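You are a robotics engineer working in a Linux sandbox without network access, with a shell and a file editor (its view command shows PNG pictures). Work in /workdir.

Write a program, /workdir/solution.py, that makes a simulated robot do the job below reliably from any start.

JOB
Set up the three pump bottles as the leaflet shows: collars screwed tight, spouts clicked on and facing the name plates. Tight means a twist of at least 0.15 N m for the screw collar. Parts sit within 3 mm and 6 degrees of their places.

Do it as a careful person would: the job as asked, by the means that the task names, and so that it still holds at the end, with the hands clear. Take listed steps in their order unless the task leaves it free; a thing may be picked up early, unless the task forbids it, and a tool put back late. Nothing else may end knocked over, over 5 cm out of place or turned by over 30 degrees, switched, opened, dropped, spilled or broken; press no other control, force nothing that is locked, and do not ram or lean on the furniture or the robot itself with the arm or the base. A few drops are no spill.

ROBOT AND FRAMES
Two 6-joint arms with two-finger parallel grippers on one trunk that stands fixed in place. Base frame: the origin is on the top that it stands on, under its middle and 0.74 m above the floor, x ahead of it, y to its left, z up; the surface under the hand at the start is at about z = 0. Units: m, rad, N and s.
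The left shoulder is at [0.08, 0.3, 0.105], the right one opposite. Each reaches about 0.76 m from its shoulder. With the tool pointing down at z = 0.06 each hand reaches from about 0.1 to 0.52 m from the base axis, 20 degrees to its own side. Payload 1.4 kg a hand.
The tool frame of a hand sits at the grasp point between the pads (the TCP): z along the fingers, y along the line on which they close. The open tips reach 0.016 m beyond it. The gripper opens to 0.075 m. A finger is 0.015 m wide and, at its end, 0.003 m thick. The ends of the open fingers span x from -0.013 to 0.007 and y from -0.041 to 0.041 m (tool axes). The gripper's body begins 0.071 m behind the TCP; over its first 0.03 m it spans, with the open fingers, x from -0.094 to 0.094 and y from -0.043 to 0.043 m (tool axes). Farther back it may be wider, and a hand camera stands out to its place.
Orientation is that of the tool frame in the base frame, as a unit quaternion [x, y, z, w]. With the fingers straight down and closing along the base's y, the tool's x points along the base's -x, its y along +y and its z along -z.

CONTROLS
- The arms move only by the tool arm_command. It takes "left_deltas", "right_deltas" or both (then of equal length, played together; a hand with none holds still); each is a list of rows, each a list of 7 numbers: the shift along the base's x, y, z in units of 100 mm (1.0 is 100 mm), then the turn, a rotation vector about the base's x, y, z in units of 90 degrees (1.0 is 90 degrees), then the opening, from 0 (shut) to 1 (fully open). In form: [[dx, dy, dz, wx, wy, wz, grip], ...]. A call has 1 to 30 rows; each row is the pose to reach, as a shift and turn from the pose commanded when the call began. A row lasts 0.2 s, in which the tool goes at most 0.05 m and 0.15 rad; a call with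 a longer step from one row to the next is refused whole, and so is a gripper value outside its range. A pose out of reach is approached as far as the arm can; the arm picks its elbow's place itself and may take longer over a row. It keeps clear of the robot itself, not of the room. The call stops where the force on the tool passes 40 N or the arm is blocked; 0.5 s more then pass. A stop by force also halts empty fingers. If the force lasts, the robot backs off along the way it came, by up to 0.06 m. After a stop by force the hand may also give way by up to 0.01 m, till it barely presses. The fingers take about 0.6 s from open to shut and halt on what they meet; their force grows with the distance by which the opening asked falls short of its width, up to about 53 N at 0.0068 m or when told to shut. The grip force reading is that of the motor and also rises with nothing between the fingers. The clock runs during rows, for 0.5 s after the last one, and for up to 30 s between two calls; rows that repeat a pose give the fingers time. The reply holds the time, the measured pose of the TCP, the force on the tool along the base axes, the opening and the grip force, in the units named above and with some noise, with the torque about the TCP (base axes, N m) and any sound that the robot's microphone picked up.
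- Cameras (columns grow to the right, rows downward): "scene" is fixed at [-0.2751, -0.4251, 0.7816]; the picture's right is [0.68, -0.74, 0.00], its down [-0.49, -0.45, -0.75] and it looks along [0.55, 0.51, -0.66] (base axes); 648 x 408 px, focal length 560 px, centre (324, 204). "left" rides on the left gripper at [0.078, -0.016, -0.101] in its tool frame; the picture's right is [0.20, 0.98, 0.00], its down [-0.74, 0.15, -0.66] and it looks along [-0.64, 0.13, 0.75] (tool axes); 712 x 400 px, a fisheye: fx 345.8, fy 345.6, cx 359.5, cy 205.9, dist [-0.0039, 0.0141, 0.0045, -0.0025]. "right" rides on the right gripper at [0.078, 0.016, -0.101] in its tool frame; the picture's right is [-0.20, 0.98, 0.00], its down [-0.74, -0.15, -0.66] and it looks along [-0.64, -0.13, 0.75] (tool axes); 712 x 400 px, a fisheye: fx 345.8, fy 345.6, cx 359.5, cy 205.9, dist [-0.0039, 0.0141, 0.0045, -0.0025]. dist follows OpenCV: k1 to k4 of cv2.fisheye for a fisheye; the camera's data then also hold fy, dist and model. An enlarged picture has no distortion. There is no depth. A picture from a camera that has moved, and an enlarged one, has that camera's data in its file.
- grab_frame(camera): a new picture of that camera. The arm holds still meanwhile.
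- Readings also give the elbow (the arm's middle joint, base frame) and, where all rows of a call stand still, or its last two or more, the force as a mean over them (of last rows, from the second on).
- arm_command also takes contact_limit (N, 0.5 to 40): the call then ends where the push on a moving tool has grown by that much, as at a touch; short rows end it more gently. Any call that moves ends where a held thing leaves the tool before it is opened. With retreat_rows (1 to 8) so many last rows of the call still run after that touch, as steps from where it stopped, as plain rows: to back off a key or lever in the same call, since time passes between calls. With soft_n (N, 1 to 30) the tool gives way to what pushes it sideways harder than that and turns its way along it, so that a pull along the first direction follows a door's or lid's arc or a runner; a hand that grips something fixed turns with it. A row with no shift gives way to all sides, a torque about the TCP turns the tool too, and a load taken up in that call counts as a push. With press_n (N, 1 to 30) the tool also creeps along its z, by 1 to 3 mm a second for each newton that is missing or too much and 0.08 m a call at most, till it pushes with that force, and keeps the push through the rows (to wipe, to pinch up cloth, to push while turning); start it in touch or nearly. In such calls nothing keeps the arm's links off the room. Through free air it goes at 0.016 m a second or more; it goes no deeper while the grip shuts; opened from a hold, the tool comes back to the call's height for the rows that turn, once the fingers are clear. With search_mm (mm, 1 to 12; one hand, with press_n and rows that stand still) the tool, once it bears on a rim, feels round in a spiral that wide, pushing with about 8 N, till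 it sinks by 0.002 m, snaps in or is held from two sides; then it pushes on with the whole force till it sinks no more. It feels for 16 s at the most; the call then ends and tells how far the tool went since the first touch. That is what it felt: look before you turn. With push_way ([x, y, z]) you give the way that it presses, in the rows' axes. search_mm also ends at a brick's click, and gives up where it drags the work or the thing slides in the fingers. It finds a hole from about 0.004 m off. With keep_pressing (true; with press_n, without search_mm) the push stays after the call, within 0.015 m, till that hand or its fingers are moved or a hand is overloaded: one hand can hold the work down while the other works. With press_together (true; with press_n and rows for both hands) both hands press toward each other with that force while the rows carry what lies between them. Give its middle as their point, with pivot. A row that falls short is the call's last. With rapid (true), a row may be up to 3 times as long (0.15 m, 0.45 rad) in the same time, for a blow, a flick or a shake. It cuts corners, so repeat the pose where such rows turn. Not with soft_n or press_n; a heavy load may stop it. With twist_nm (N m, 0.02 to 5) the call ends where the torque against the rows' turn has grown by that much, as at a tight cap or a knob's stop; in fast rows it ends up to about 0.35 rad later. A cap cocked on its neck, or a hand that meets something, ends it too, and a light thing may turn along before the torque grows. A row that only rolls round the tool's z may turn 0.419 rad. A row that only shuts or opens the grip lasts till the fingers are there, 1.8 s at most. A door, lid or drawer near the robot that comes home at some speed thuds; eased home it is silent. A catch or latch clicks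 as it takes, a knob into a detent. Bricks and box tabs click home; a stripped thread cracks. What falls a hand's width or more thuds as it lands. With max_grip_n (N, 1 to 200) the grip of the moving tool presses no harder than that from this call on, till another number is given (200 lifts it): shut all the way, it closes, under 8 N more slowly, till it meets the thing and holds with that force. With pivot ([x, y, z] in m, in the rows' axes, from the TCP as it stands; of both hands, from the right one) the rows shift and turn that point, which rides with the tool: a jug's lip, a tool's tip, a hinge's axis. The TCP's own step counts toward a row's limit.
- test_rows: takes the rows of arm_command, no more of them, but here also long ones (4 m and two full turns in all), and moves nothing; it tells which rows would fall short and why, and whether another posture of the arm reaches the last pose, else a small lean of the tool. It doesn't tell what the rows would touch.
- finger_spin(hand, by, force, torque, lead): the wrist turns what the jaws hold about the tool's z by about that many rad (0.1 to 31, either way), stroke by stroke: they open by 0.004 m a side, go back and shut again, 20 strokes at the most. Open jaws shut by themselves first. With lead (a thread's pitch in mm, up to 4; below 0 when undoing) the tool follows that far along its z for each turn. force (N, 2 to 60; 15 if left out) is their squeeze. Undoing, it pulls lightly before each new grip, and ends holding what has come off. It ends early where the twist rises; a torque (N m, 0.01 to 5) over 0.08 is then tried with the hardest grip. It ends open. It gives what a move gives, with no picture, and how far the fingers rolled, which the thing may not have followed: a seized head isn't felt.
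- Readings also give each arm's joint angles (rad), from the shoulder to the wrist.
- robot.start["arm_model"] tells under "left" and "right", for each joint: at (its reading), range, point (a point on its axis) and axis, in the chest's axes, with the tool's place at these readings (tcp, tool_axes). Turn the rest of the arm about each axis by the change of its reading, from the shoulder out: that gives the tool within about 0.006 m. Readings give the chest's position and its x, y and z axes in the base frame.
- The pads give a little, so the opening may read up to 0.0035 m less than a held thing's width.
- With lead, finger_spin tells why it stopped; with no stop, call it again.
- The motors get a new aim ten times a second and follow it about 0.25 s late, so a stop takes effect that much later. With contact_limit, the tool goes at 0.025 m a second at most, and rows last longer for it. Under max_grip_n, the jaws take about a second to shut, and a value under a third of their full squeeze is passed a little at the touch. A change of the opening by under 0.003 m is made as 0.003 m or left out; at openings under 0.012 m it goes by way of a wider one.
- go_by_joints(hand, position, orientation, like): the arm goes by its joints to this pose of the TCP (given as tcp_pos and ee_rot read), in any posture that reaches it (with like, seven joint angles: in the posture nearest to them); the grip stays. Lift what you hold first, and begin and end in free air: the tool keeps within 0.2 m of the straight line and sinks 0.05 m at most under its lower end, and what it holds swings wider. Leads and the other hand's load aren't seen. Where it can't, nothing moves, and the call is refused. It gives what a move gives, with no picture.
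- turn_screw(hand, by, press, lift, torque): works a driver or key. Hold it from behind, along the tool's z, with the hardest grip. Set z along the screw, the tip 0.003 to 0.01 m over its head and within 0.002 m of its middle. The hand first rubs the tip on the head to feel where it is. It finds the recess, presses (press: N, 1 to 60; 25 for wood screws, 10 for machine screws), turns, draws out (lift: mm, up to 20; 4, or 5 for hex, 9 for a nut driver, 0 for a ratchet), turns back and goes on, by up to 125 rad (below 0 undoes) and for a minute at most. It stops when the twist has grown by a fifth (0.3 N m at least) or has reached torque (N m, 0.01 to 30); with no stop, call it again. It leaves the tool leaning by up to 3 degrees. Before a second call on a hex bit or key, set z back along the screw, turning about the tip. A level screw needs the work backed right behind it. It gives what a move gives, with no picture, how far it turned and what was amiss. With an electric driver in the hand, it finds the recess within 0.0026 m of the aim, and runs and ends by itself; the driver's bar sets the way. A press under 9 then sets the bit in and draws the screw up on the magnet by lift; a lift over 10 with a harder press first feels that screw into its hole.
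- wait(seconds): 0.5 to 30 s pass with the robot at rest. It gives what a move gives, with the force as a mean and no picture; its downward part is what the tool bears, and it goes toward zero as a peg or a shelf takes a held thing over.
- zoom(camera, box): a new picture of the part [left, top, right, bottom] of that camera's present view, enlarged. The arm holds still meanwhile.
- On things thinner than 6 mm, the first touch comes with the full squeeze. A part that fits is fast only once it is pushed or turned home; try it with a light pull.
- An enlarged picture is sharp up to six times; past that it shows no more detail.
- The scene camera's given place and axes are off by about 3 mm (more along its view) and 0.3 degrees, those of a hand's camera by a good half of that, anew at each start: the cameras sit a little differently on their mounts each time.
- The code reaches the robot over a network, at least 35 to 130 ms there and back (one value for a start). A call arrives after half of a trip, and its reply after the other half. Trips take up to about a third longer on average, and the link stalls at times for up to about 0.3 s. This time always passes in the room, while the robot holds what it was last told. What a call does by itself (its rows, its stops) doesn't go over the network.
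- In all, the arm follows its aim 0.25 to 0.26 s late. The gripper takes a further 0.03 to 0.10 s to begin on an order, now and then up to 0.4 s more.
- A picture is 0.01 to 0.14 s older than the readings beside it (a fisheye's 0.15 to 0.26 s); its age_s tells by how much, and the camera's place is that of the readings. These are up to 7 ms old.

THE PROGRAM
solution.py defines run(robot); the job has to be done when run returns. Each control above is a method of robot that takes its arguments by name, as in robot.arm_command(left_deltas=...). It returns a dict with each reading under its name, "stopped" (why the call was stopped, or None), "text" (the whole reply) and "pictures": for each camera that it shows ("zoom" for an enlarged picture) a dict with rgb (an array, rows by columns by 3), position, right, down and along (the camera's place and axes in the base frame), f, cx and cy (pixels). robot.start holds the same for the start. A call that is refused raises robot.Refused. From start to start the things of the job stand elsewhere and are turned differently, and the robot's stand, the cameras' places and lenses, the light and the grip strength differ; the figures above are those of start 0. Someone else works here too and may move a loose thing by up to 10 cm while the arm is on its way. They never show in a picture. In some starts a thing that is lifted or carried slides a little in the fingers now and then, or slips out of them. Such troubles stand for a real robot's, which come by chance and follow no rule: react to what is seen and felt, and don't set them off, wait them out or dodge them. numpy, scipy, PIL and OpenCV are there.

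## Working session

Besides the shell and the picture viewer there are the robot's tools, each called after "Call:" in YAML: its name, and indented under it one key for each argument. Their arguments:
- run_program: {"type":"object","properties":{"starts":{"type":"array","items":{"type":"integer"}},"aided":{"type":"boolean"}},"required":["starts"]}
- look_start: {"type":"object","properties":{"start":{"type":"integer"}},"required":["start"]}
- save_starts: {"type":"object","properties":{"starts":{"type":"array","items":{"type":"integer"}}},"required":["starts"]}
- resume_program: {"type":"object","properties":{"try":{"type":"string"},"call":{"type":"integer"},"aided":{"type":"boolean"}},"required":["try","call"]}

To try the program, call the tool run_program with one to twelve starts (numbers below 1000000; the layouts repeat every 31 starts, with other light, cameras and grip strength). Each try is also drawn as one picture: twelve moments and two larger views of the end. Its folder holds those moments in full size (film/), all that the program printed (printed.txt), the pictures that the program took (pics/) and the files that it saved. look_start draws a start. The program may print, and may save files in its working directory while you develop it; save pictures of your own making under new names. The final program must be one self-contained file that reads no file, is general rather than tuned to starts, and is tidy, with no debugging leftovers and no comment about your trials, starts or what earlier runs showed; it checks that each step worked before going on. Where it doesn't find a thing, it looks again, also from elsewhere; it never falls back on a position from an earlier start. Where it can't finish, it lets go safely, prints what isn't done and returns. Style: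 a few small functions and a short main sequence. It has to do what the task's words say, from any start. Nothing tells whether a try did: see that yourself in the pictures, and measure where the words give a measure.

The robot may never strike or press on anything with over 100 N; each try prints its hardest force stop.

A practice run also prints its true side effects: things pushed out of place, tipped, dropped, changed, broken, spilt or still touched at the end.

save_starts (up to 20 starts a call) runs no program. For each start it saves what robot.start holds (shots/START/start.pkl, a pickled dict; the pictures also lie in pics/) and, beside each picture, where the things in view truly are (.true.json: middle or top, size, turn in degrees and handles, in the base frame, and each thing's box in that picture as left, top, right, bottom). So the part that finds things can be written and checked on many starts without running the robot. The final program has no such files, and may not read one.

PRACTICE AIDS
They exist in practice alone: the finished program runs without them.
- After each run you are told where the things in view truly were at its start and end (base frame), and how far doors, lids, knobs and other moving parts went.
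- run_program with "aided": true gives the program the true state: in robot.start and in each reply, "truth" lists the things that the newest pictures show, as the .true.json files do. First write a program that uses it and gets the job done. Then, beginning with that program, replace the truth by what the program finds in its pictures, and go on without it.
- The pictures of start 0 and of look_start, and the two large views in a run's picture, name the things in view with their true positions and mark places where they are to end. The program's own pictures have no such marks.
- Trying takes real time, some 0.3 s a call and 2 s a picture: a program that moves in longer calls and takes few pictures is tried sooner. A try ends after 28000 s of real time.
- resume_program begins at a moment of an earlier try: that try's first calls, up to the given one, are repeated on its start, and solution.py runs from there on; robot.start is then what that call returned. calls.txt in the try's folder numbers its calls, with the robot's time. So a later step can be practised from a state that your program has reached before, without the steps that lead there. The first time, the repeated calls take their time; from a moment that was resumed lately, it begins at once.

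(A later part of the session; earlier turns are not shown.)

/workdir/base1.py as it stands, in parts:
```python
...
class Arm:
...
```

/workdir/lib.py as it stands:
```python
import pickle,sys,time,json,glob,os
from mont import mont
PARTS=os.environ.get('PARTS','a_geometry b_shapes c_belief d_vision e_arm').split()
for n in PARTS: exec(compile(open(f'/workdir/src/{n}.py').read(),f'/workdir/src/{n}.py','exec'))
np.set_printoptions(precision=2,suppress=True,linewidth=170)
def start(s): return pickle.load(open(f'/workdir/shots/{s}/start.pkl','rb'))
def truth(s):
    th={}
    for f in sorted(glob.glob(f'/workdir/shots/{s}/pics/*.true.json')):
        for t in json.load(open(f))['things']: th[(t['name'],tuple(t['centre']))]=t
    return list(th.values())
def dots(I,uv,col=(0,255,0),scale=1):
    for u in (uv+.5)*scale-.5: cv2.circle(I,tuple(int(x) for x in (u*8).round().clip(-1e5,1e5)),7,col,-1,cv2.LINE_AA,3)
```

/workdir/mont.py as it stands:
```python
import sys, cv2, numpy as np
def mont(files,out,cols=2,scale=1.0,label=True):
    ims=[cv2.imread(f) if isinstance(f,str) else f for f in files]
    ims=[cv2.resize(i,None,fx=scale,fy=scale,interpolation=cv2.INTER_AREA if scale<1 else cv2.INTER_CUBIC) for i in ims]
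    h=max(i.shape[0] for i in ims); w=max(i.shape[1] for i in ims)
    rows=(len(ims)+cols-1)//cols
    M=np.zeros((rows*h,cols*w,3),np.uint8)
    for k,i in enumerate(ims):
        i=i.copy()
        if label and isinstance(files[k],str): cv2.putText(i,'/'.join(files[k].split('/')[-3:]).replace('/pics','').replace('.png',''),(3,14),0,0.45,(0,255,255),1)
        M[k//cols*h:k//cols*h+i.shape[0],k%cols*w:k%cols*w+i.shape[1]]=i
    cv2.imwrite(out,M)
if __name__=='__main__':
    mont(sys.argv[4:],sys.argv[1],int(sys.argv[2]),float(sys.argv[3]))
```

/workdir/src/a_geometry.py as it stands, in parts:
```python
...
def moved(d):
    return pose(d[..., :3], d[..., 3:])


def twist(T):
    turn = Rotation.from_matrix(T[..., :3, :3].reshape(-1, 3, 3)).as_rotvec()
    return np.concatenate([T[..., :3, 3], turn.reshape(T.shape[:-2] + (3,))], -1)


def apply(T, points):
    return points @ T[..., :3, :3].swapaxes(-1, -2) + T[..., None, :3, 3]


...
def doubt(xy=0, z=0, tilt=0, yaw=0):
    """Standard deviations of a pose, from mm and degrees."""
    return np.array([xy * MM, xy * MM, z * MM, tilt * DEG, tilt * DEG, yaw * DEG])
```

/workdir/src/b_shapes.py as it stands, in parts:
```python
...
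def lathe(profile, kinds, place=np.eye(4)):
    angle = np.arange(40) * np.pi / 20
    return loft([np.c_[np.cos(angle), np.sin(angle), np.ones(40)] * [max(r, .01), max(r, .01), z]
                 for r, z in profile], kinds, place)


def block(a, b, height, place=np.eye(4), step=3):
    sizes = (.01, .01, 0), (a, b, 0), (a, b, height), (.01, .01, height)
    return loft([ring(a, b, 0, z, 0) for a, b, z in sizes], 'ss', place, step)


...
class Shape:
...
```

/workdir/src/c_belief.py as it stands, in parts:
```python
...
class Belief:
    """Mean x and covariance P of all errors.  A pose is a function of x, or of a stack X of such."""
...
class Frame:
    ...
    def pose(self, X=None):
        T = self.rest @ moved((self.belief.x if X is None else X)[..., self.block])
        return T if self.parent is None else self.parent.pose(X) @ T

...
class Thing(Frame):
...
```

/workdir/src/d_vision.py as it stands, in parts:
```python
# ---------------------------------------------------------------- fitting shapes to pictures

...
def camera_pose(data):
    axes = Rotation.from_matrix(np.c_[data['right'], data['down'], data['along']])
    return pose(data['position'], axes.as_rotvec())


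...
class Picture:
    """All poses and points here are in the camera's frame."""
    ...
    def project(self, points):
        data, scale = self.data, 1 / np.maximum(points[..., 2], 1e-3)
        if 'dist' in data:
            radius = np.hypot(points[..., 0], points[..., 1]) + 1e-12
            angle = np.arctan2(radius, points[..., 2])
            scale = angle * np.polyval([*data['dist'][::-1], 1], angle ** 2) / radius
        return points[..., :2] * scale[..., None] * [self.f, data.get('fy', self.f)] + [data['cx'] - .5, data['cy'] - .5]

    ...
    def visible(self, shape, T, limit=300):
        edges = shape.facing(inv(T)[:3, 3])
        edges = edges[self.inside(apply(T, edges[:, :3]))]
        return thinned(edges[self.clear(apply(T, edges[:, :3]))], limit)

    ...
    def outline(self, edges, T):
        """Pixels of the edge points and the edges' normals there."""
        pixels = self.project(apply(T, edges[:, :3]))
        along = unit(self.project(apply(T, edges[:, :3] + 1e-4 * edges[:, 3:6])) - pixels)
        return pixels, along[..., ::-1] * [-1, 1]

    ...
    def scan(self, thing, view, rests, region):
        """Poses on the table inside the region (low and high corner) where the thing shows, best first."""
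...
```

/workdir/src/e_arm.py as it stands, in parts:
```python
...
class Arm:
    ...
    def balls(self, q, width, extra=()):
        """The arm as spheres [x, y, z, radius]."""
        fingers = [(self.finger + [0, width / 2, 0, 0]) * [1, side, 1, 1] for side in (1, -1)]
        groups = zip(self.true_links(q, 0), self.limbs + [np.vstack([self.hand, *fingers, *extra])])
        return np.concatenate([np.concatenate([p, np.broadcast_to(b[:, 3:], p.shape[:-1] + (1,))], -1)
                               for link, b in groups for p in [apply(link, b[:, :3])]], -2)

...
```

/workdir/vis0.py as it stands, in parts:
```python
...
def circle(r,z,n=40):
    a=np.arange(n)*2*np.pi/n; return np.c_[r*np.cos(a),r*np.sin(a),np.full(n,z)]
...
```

View /tmp/m.png

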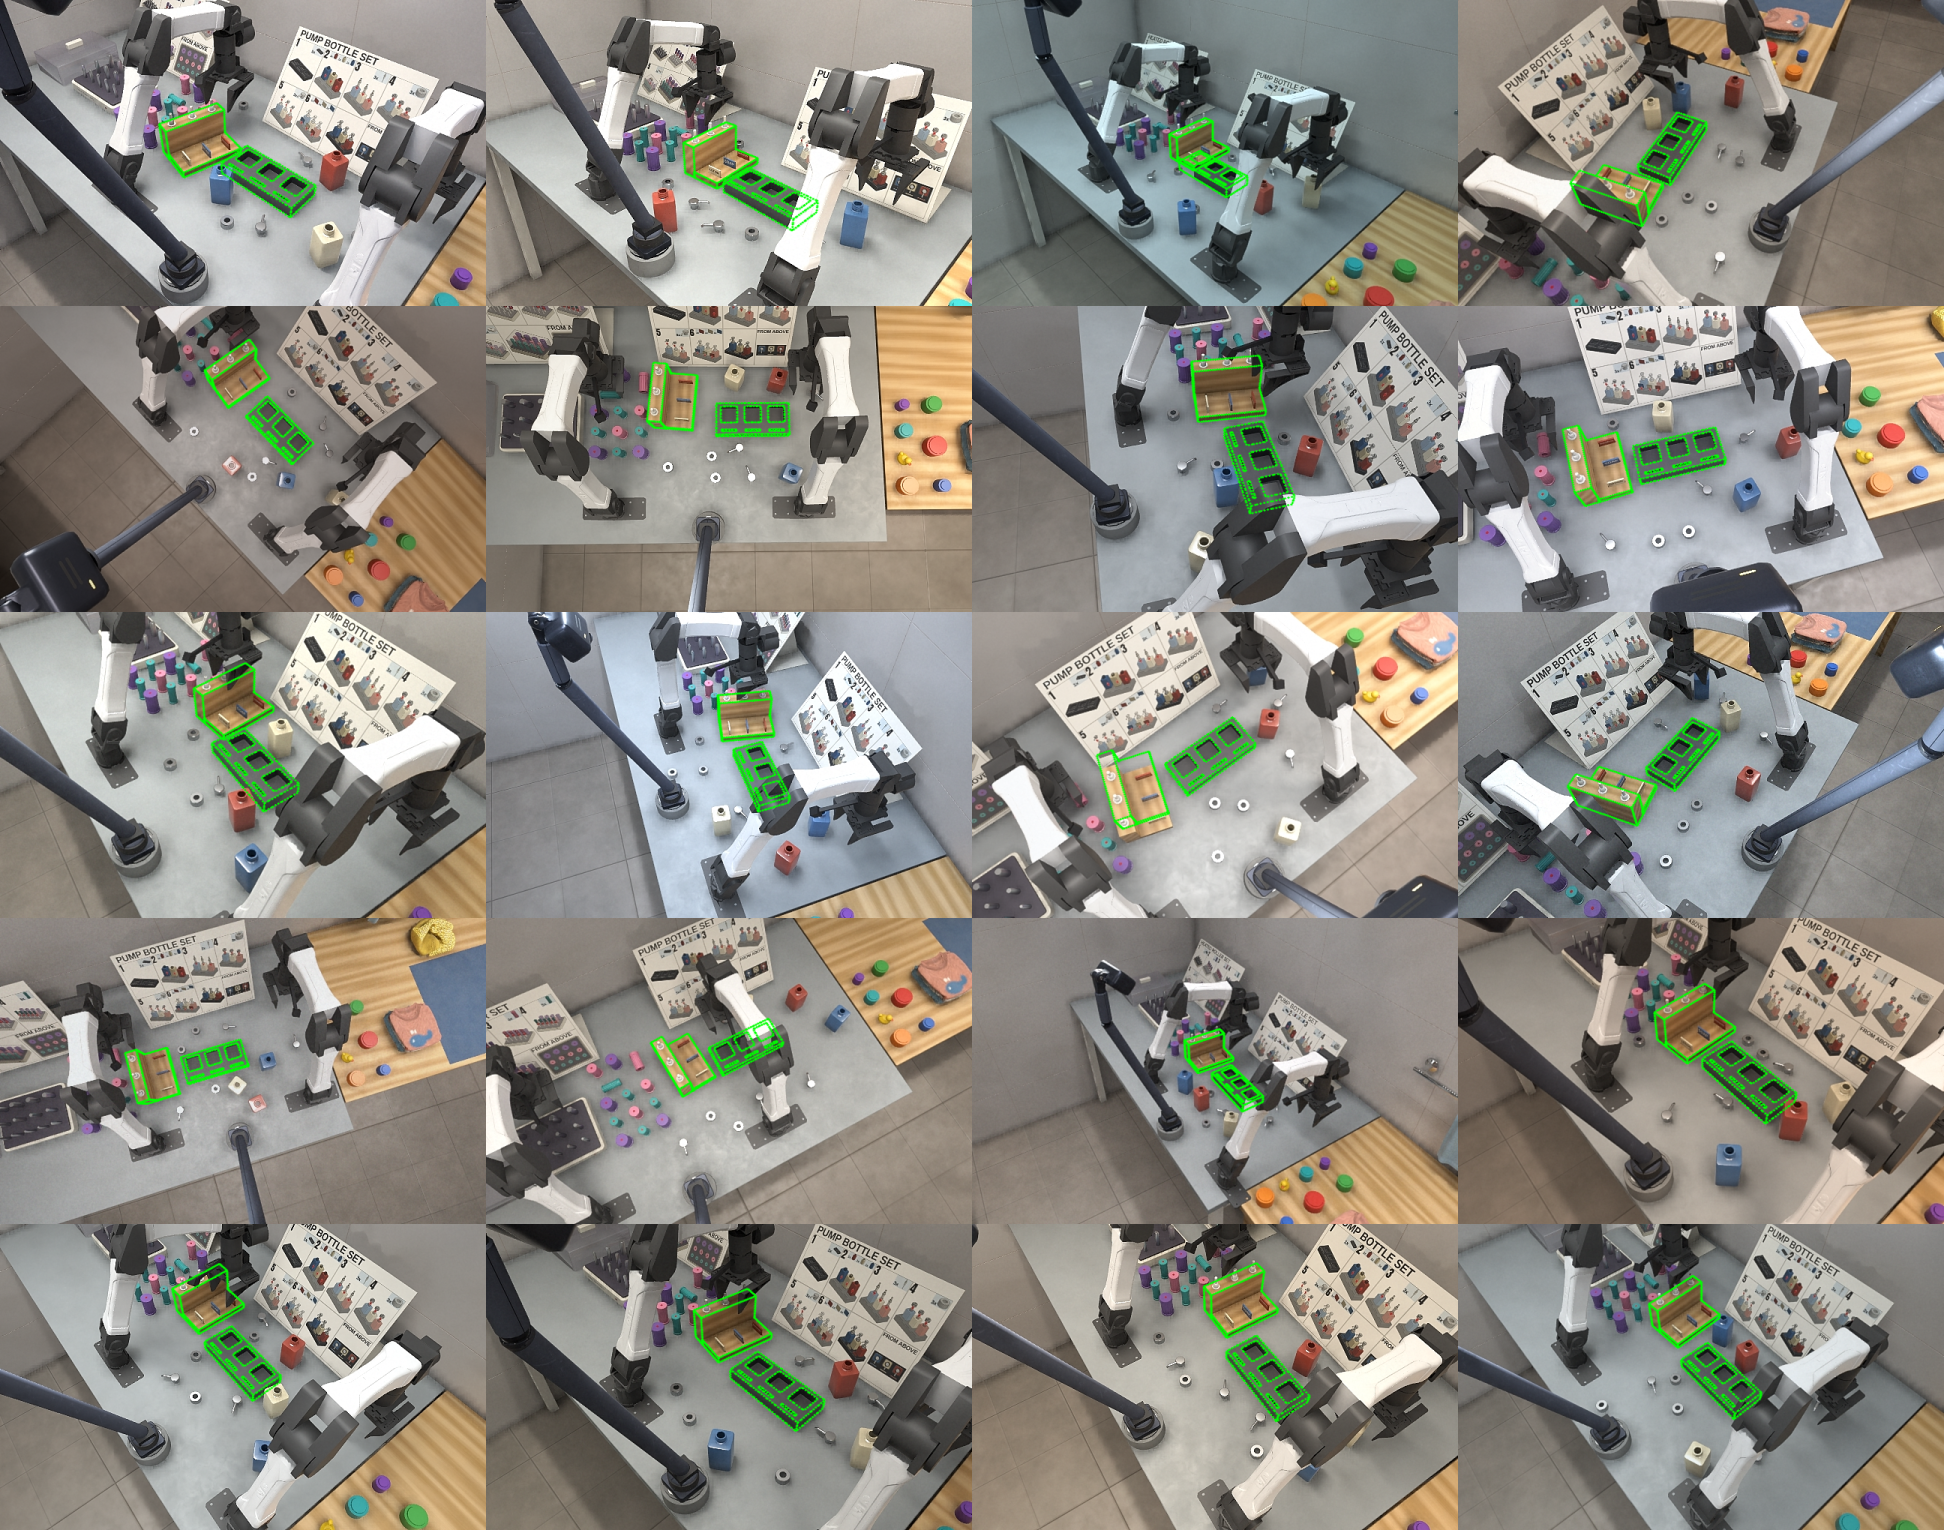

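```bash
cd /workdir; cat > t_env.py <<'E'
from lib import *
TR={0:(335.6,50.2),1:(344.7,-38.3),2:(338.5,-37.6),3:(336,-139),4:(343,-43),5:(340.9,-138),6:(336.5,57.5),7:(339.5,-37.7),8:(346,66),9:(295.5,2.4),10:(344.7,-91.2),11:(340.4,-141.6),12:(289.6,18.3),13:(340.6,-348.4),14:(332.7,56),15:(339,61.8),16:(342.5,60),17:(346.7,63),18:(343,-36.5),19:(339.5,-40)}
out=[]
for s in (3,4,5,7,9,10,12,13):
    d=start(s)['pictures']['scene']; p=Picture(d); V=inv(camera_pose(d))
    xs=np.arange(.4,-.45,-.0015); ys=np.arange(.8,-.55,-.0015)
    X,Y=np.meshgrid(xs,ys,indexing='ij'); P=np.stack([X+TR[s][0]*MM,Y+TR[s][1]*MM,0*X],-1)
    uv=p.project(apply(V,P.reshape(-1,3))).reshape(*X.shape,2).astype(np.float32)
    I=cv2.remap(d['rgb'][...,::-1].copy(),uv,None,cv2.INTER_CUBIC)
    for x in np.arange(-.4,.41,.1):
        r=int((.4-x)/.0015); cv2.line(I,(0,r),(2000,r),(0,255,255) if abs(x)<1e-6 else (0,160,0)); cv2.putText(I,f'{x:.1f}',(0,r),0,.4,(0,0,255))
    for y in np.arange(-.5,.81,.1):
        r=int((.8-y)/.0015); cv2.line(I,(r,0),(r,2000),(0,255,255) if abs(y)<1e-6 else (0,160,0)); cv2.putText(I,f'{y:.1f}',(r,560),0,.4,(0,0,255))
    out.append(I)
mont(out,'/tmp/m.png',2,.9)
E
python3 t_env.py
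```

```text
(no output)
```

View /tmp/m.png

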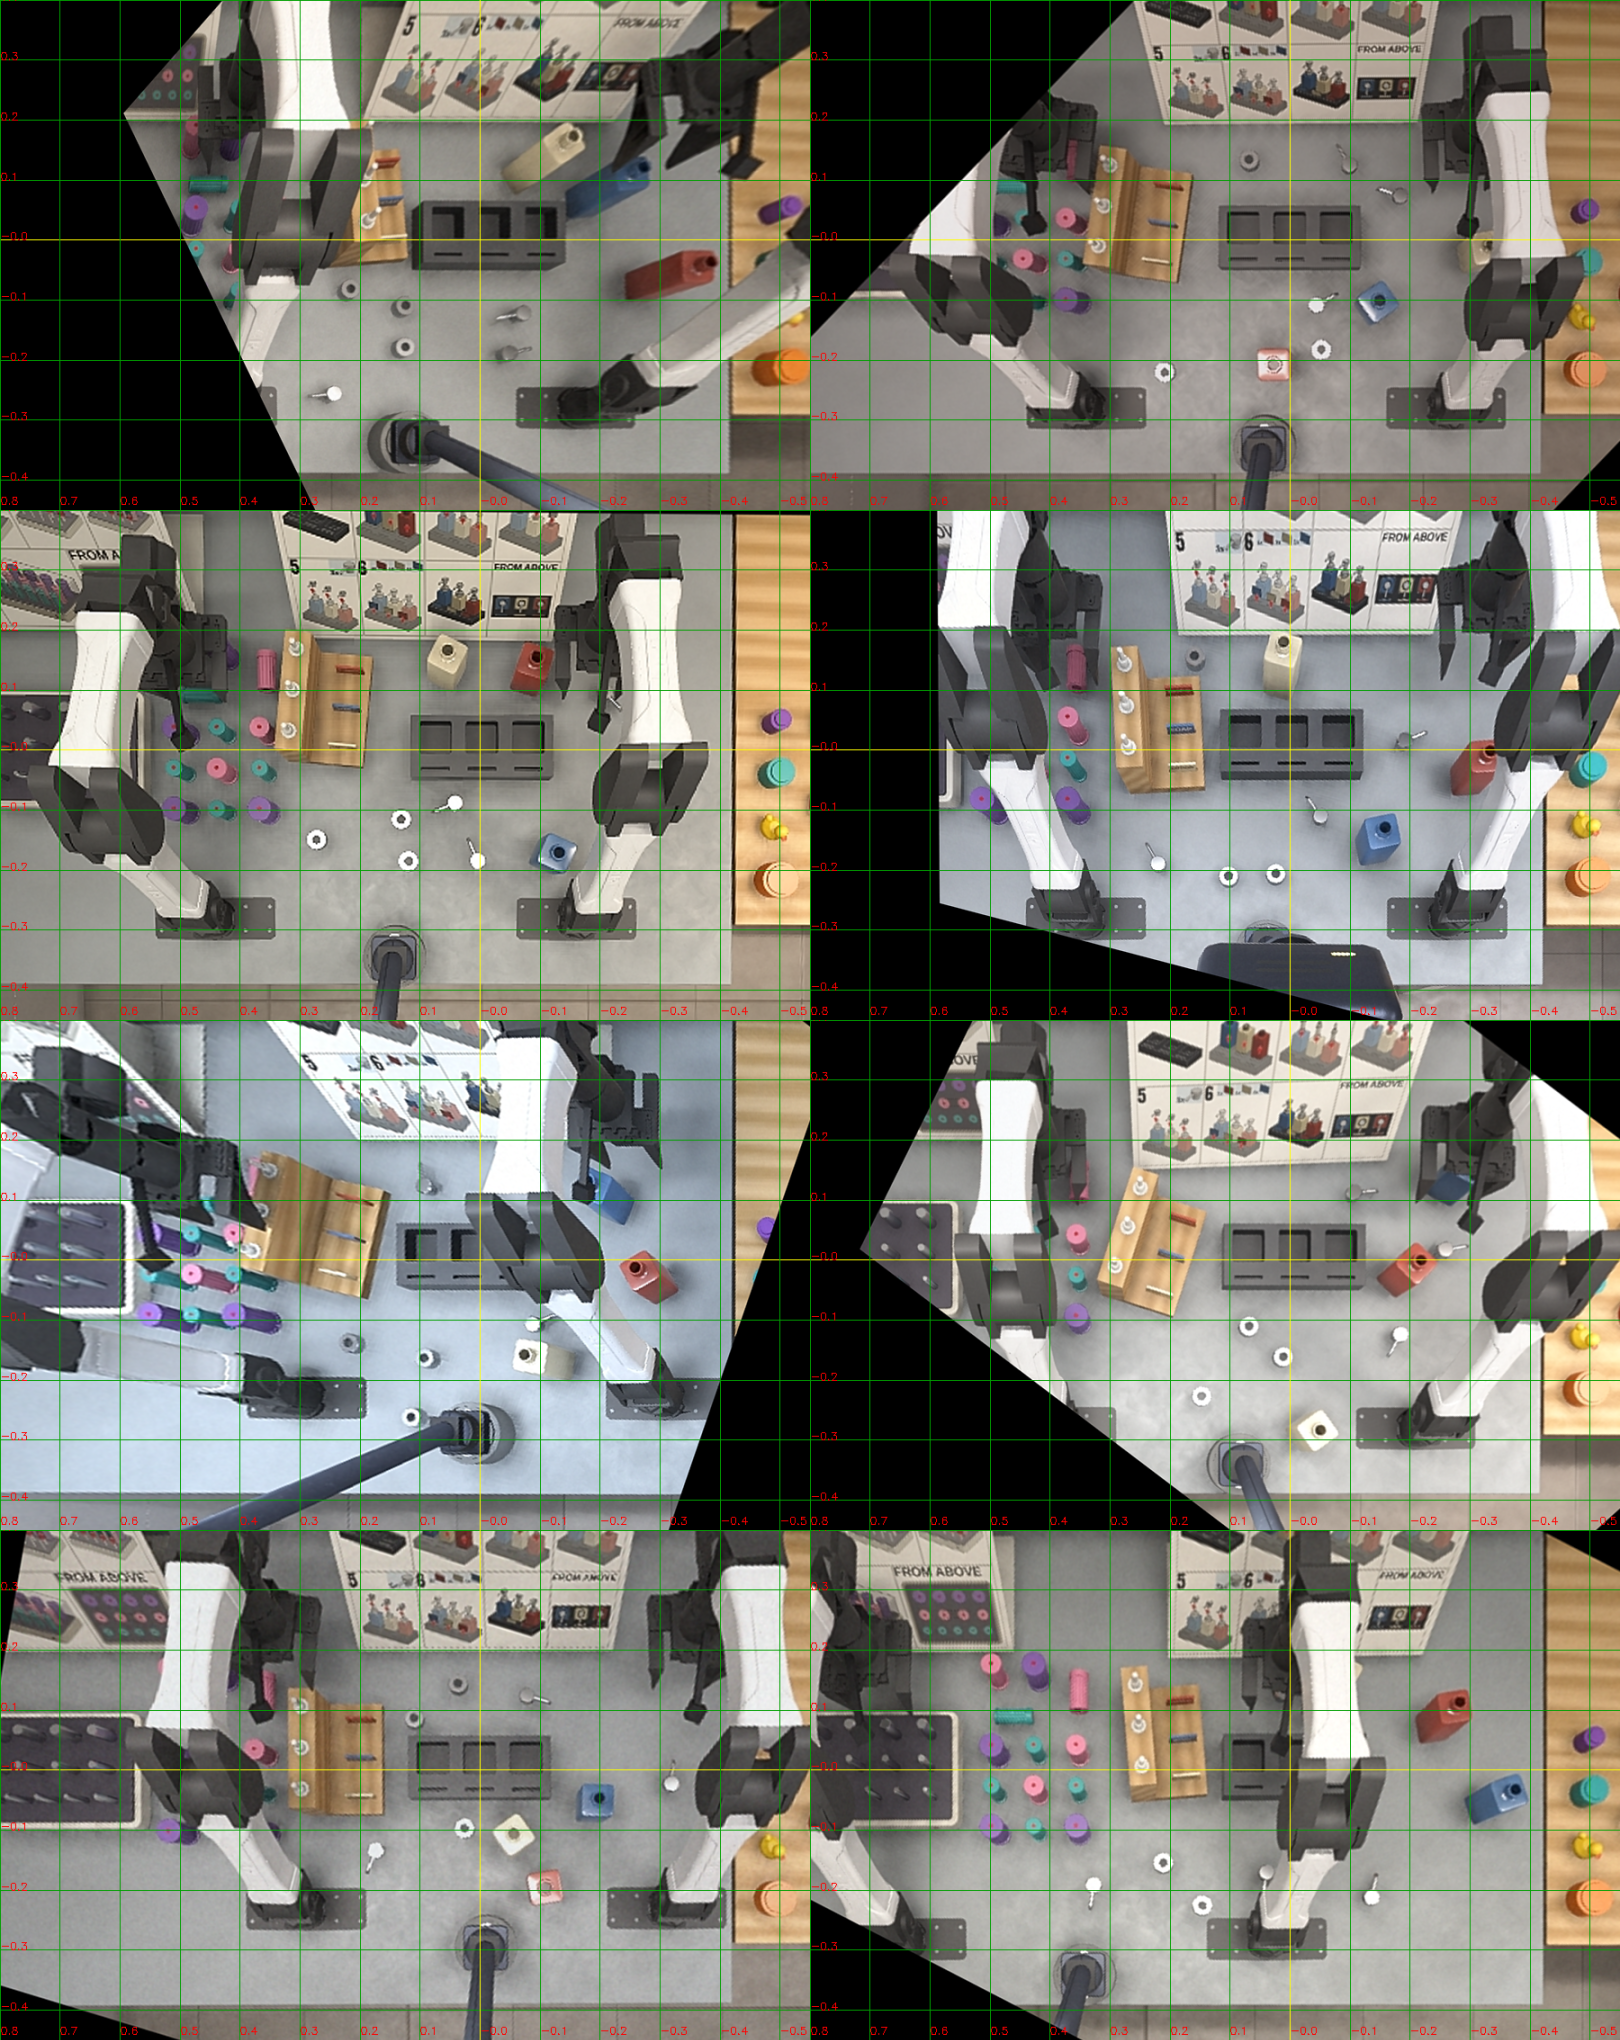

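```bash
cd /workdir; cat > t_env2.py <<'E'
from lib import *
from scipy.optimize import least_squares
# leaflet corners in start 0 scene picture
d=start(0)['pictures']['scene']; p=Picture(d); V=inv(camera_pose(d))
import itertools
def board(w,h,lean):
    return Shape([block(3,w,h,pose(turn=(0,lean*DEG,0)),12)],[],(50,0,120))
for s in (0,6,8,11,12,15,17):
    d=start(s)['pictures']['scene']; p=Picture(d); V=inv(camera_pose(d)); B=Belief(); res=[]
    for lean in (15,20,25,30,35):
      for h in (280,297):
        sh=board(420,h,lean); th=Thing(B,'l',sh); p.colours=lambda P: np.array(['grey']*len(P))
        c=p.scan(th,V,at(yaw=np.arange(-4,5,2)*DEG),([.44,-.2],[.6,.2]))
        T=c[0][1]; f=p.fit(sh,V@T,np.diag(doubt(4,2,1,2)**2)); T=T@moved(f[3]); res.append((round(f[2],2),round(c[0][0],2),lean,h,twist(T)/[MM,MM,MM,DEG,DEG,DEG]))
    print(s,*sorted(res,key=lambda r:-r[0])[:3],sep='\n   ')
E
python3 t_env2.py
```

```text
0
   (np.float64(0.8), np.float32(0.17), 35, 297, array([540.01,  42.21,  -2.67,  -0.45,  -0.66,  -2.28]))
   (np.float64(0.79), np.float32(0.18), 25, 297, array([527.94,  22.7 ,   1.93,  -0.55,   1.6 ,  -2.53]))
   (np.float64(0.78), np.float32(0.16), 30, 297, array([526.63,  25.73,   2.05,  -0.69,   0.07,  -2.39]))
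6
   (np.float64(0.71), np.float32(0.13), 30, 297, array([545.63,  60.69,  -2.5 ,  -0.47,  -0.45,  -0.51]))
   (np.float64(0.63), np.float32(0.11), 30, 280, array([566.41,  73.83,  -0.11,   0.36,  -0.19,   0.38]))
   (np.float64(0.62), np.float32(0.1), 25, 297, array([512.  , 141.54,  -0.98,   0.33,   0.39,   0.33]))
8
   (np.float64(0.7), np.float32(0.15), 35, 297, array([551.95,  62.89,  -0.09,   0.02,  -1.16,   2.16]))
   (np.float64(0.64), np.float32(0.15), 20, 297, array([573.72, -48.43,   0.5 ,  -0.02,   0.36,  -0.21]))
   (np.float64(0.64), np.float32(0.14), 25, 297, array([571.71,  56.37,  -1.87,   0.68,  -1.83,   1.02]))
11
   (np.float64(0.97), np.float32(0.21), 30, 297, array([ 539.68, -153.73,    2.74,    0.22,    1.21,   -0.15]))
   (np.float64(0.96), np.float32(0.15), 25, 297, array([ 551.37, -155.47,   -0.78,   -0.32,    2.16,   -0.12]))
   (np.float64(0.95), np.float32(0.22), 35, 297, array([ 539.46, -156.02,    1.51,    0.03,   -1.97,   -0.48]))
12
   (np.float64(1.0), np.float32(0.24), 30, 297, array([488.69,   9.13,   4.27,   0.27,   1.29,   0.18]))
   (np.float64(1.0), np.float32(0.23), 35, 297, array([487.6 ,   9.03,   3.33,   0.26,  -2.82,   0.2 ]))
   (np.float64(0.88), np.float32(0.21), 20, 297, array([524.88,   5.76,   0.14,  -0.56,   0.48,  -0.24]))
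15
   (np.float64(0.82), np.float32(0.16), 25, 297, array([552.55,  52.78,   0.18,   0.6 ,   0.8 ,   0.31]))
   (np.float64(0.82), np.float32(0.17), 30, 297, array([551.59,  56.38,  -0.85,   1.27,  -0.53,   1.46]))
   (np.float64(0.67), np.float32(0.14), 20, 297, array([553.31,  28.72,   2.17,   0.44,   2.27,   0.34]))
17
   (np.float64(0.95), np.float32(0.2), 30, 297, array([560.47,  58.49,   1.63,   1.46,  -0.07,   1.52]))
   (np.float64(0.93), np.float32(0.18), 35, 297, array([560.61,  60.15,   1.72,   0.88,  -0.01,   0.88]))
   (np.float64(0.91), np.float32(0.17), 25, 297, array([563.87,  57.27,   0.3 ,   1.33,   2.01,   1.25]))
```

```bash
cd /workdir; cat > t_env3.py <<'E'
from lib import *
from scipy.optimize import least_squares
# corners from start 0 zoom 001 (top-left, top-right, bottom-left) and scene
def board(w,h,lean):
    return Shape([block(1,w,h,pose(turn=(0,lean*DEG,0)),6)],[],(50,0,120))
out=[]
for s,(x,y,yaw) in {12:(488,9,0.2),11:(540,-154,0),17:(560,58,1.5),0:(527,24,-2.4)}.items():
    d=start(s)['pictures']['scene']; p=Picture(d); V=inv(camera_pose(d))
    sh=board(420,297,31); T=at(x*MM,y*MM,0,yaw*DEG)
    for it in range(3): f=p.fit(sh,V@T,np.diag(doubt(8,4,3,2)**2)); T=T@moved(f[3])
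    print(s,twist(T)/[MM,MM,MM,DEG,DEG,DEG],f[2])
    Z,Y=np.meshgrid(np.arange(.32,-.02,-.0006),np.arange(.24,-.24,-.0006),indexing='ij')
    uv=p.project(apply(V@T@pose(turn=(0,31*DEG,0)),np.stack([0*Z,Y,Z],-1).reshape(-1,3))).reshape(*Z.shape,2).astype(np.float32)
    I=cv2.remap(d['rgb'][...,::-1].copy(),uv,None,cv2.INTER_CUBIC)
    for z in np.arange(0,.31,.05): cv2.putText(I,f'-{z:.2f}',(0,int((.32-z)/.0006)+4),0,.4,(0,0,255))
    for y in np.arange(-.2,.21,.05): cv2.putText(I,f'|{y:.2f}',(int((.24-y)/.0006)-2,560),0,.4,(0,0,255))
    out.append(I)
mont(out,'/tmp/m.png',2,1)
# pole overlay
out=[]
for s in (0,2,3,9,14,11):
    d=start(s)['pictures']['scene']; p=Picture(d); V=inv(camera_pose(d)); I=d['rgb'][...,::-1].copy()
    z=np.linspace(0.08,.6,14); dots(I,p.project(apply(V,np.c_[-(z-.07)*.36,0*z,z])),(0,255,255))
    for sh,T in ((Shape([lathe([(0,0),(50,0),(50,40),(0,40)],'ss')],[]),np.eye(4)),(Shape([lathe([(0,40),(35,40),(35,95),(0,95)],'ss')],[]),np.eye(4))):
        dots(I,p.outline(p.visible(sh,V@T),V@T)[0])
    B=Belief()
    for h in('left','right'):
        a=Arm(B,start(s),h); b=a.balls(a.q,.075); P=apply(V,b[:,:3])
        for u,r in zip(p.project(P),b[:,3]*p.f/P[:,2]): cv2.circle(I,tuple(int(x) for x in u),int(r),(0,0,255))
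    out.append(I)
mont(out,'/tmp/m2.png',3,1)
E
python3 t_env3.py
```

```text
12 [484.92   8.7   10.45   0.25   0.16   0.15] 1.0
11 [ 533.85 -149.79    8.59    0.58   -0.07    0.38] 0.97
17 [561.4   59.03   1.06   1.76  -1.15   1.88] 0.97
0 [519.95  23.65   6.36  -1.05  -0.89  -3.12] 0.7750865051903114
```

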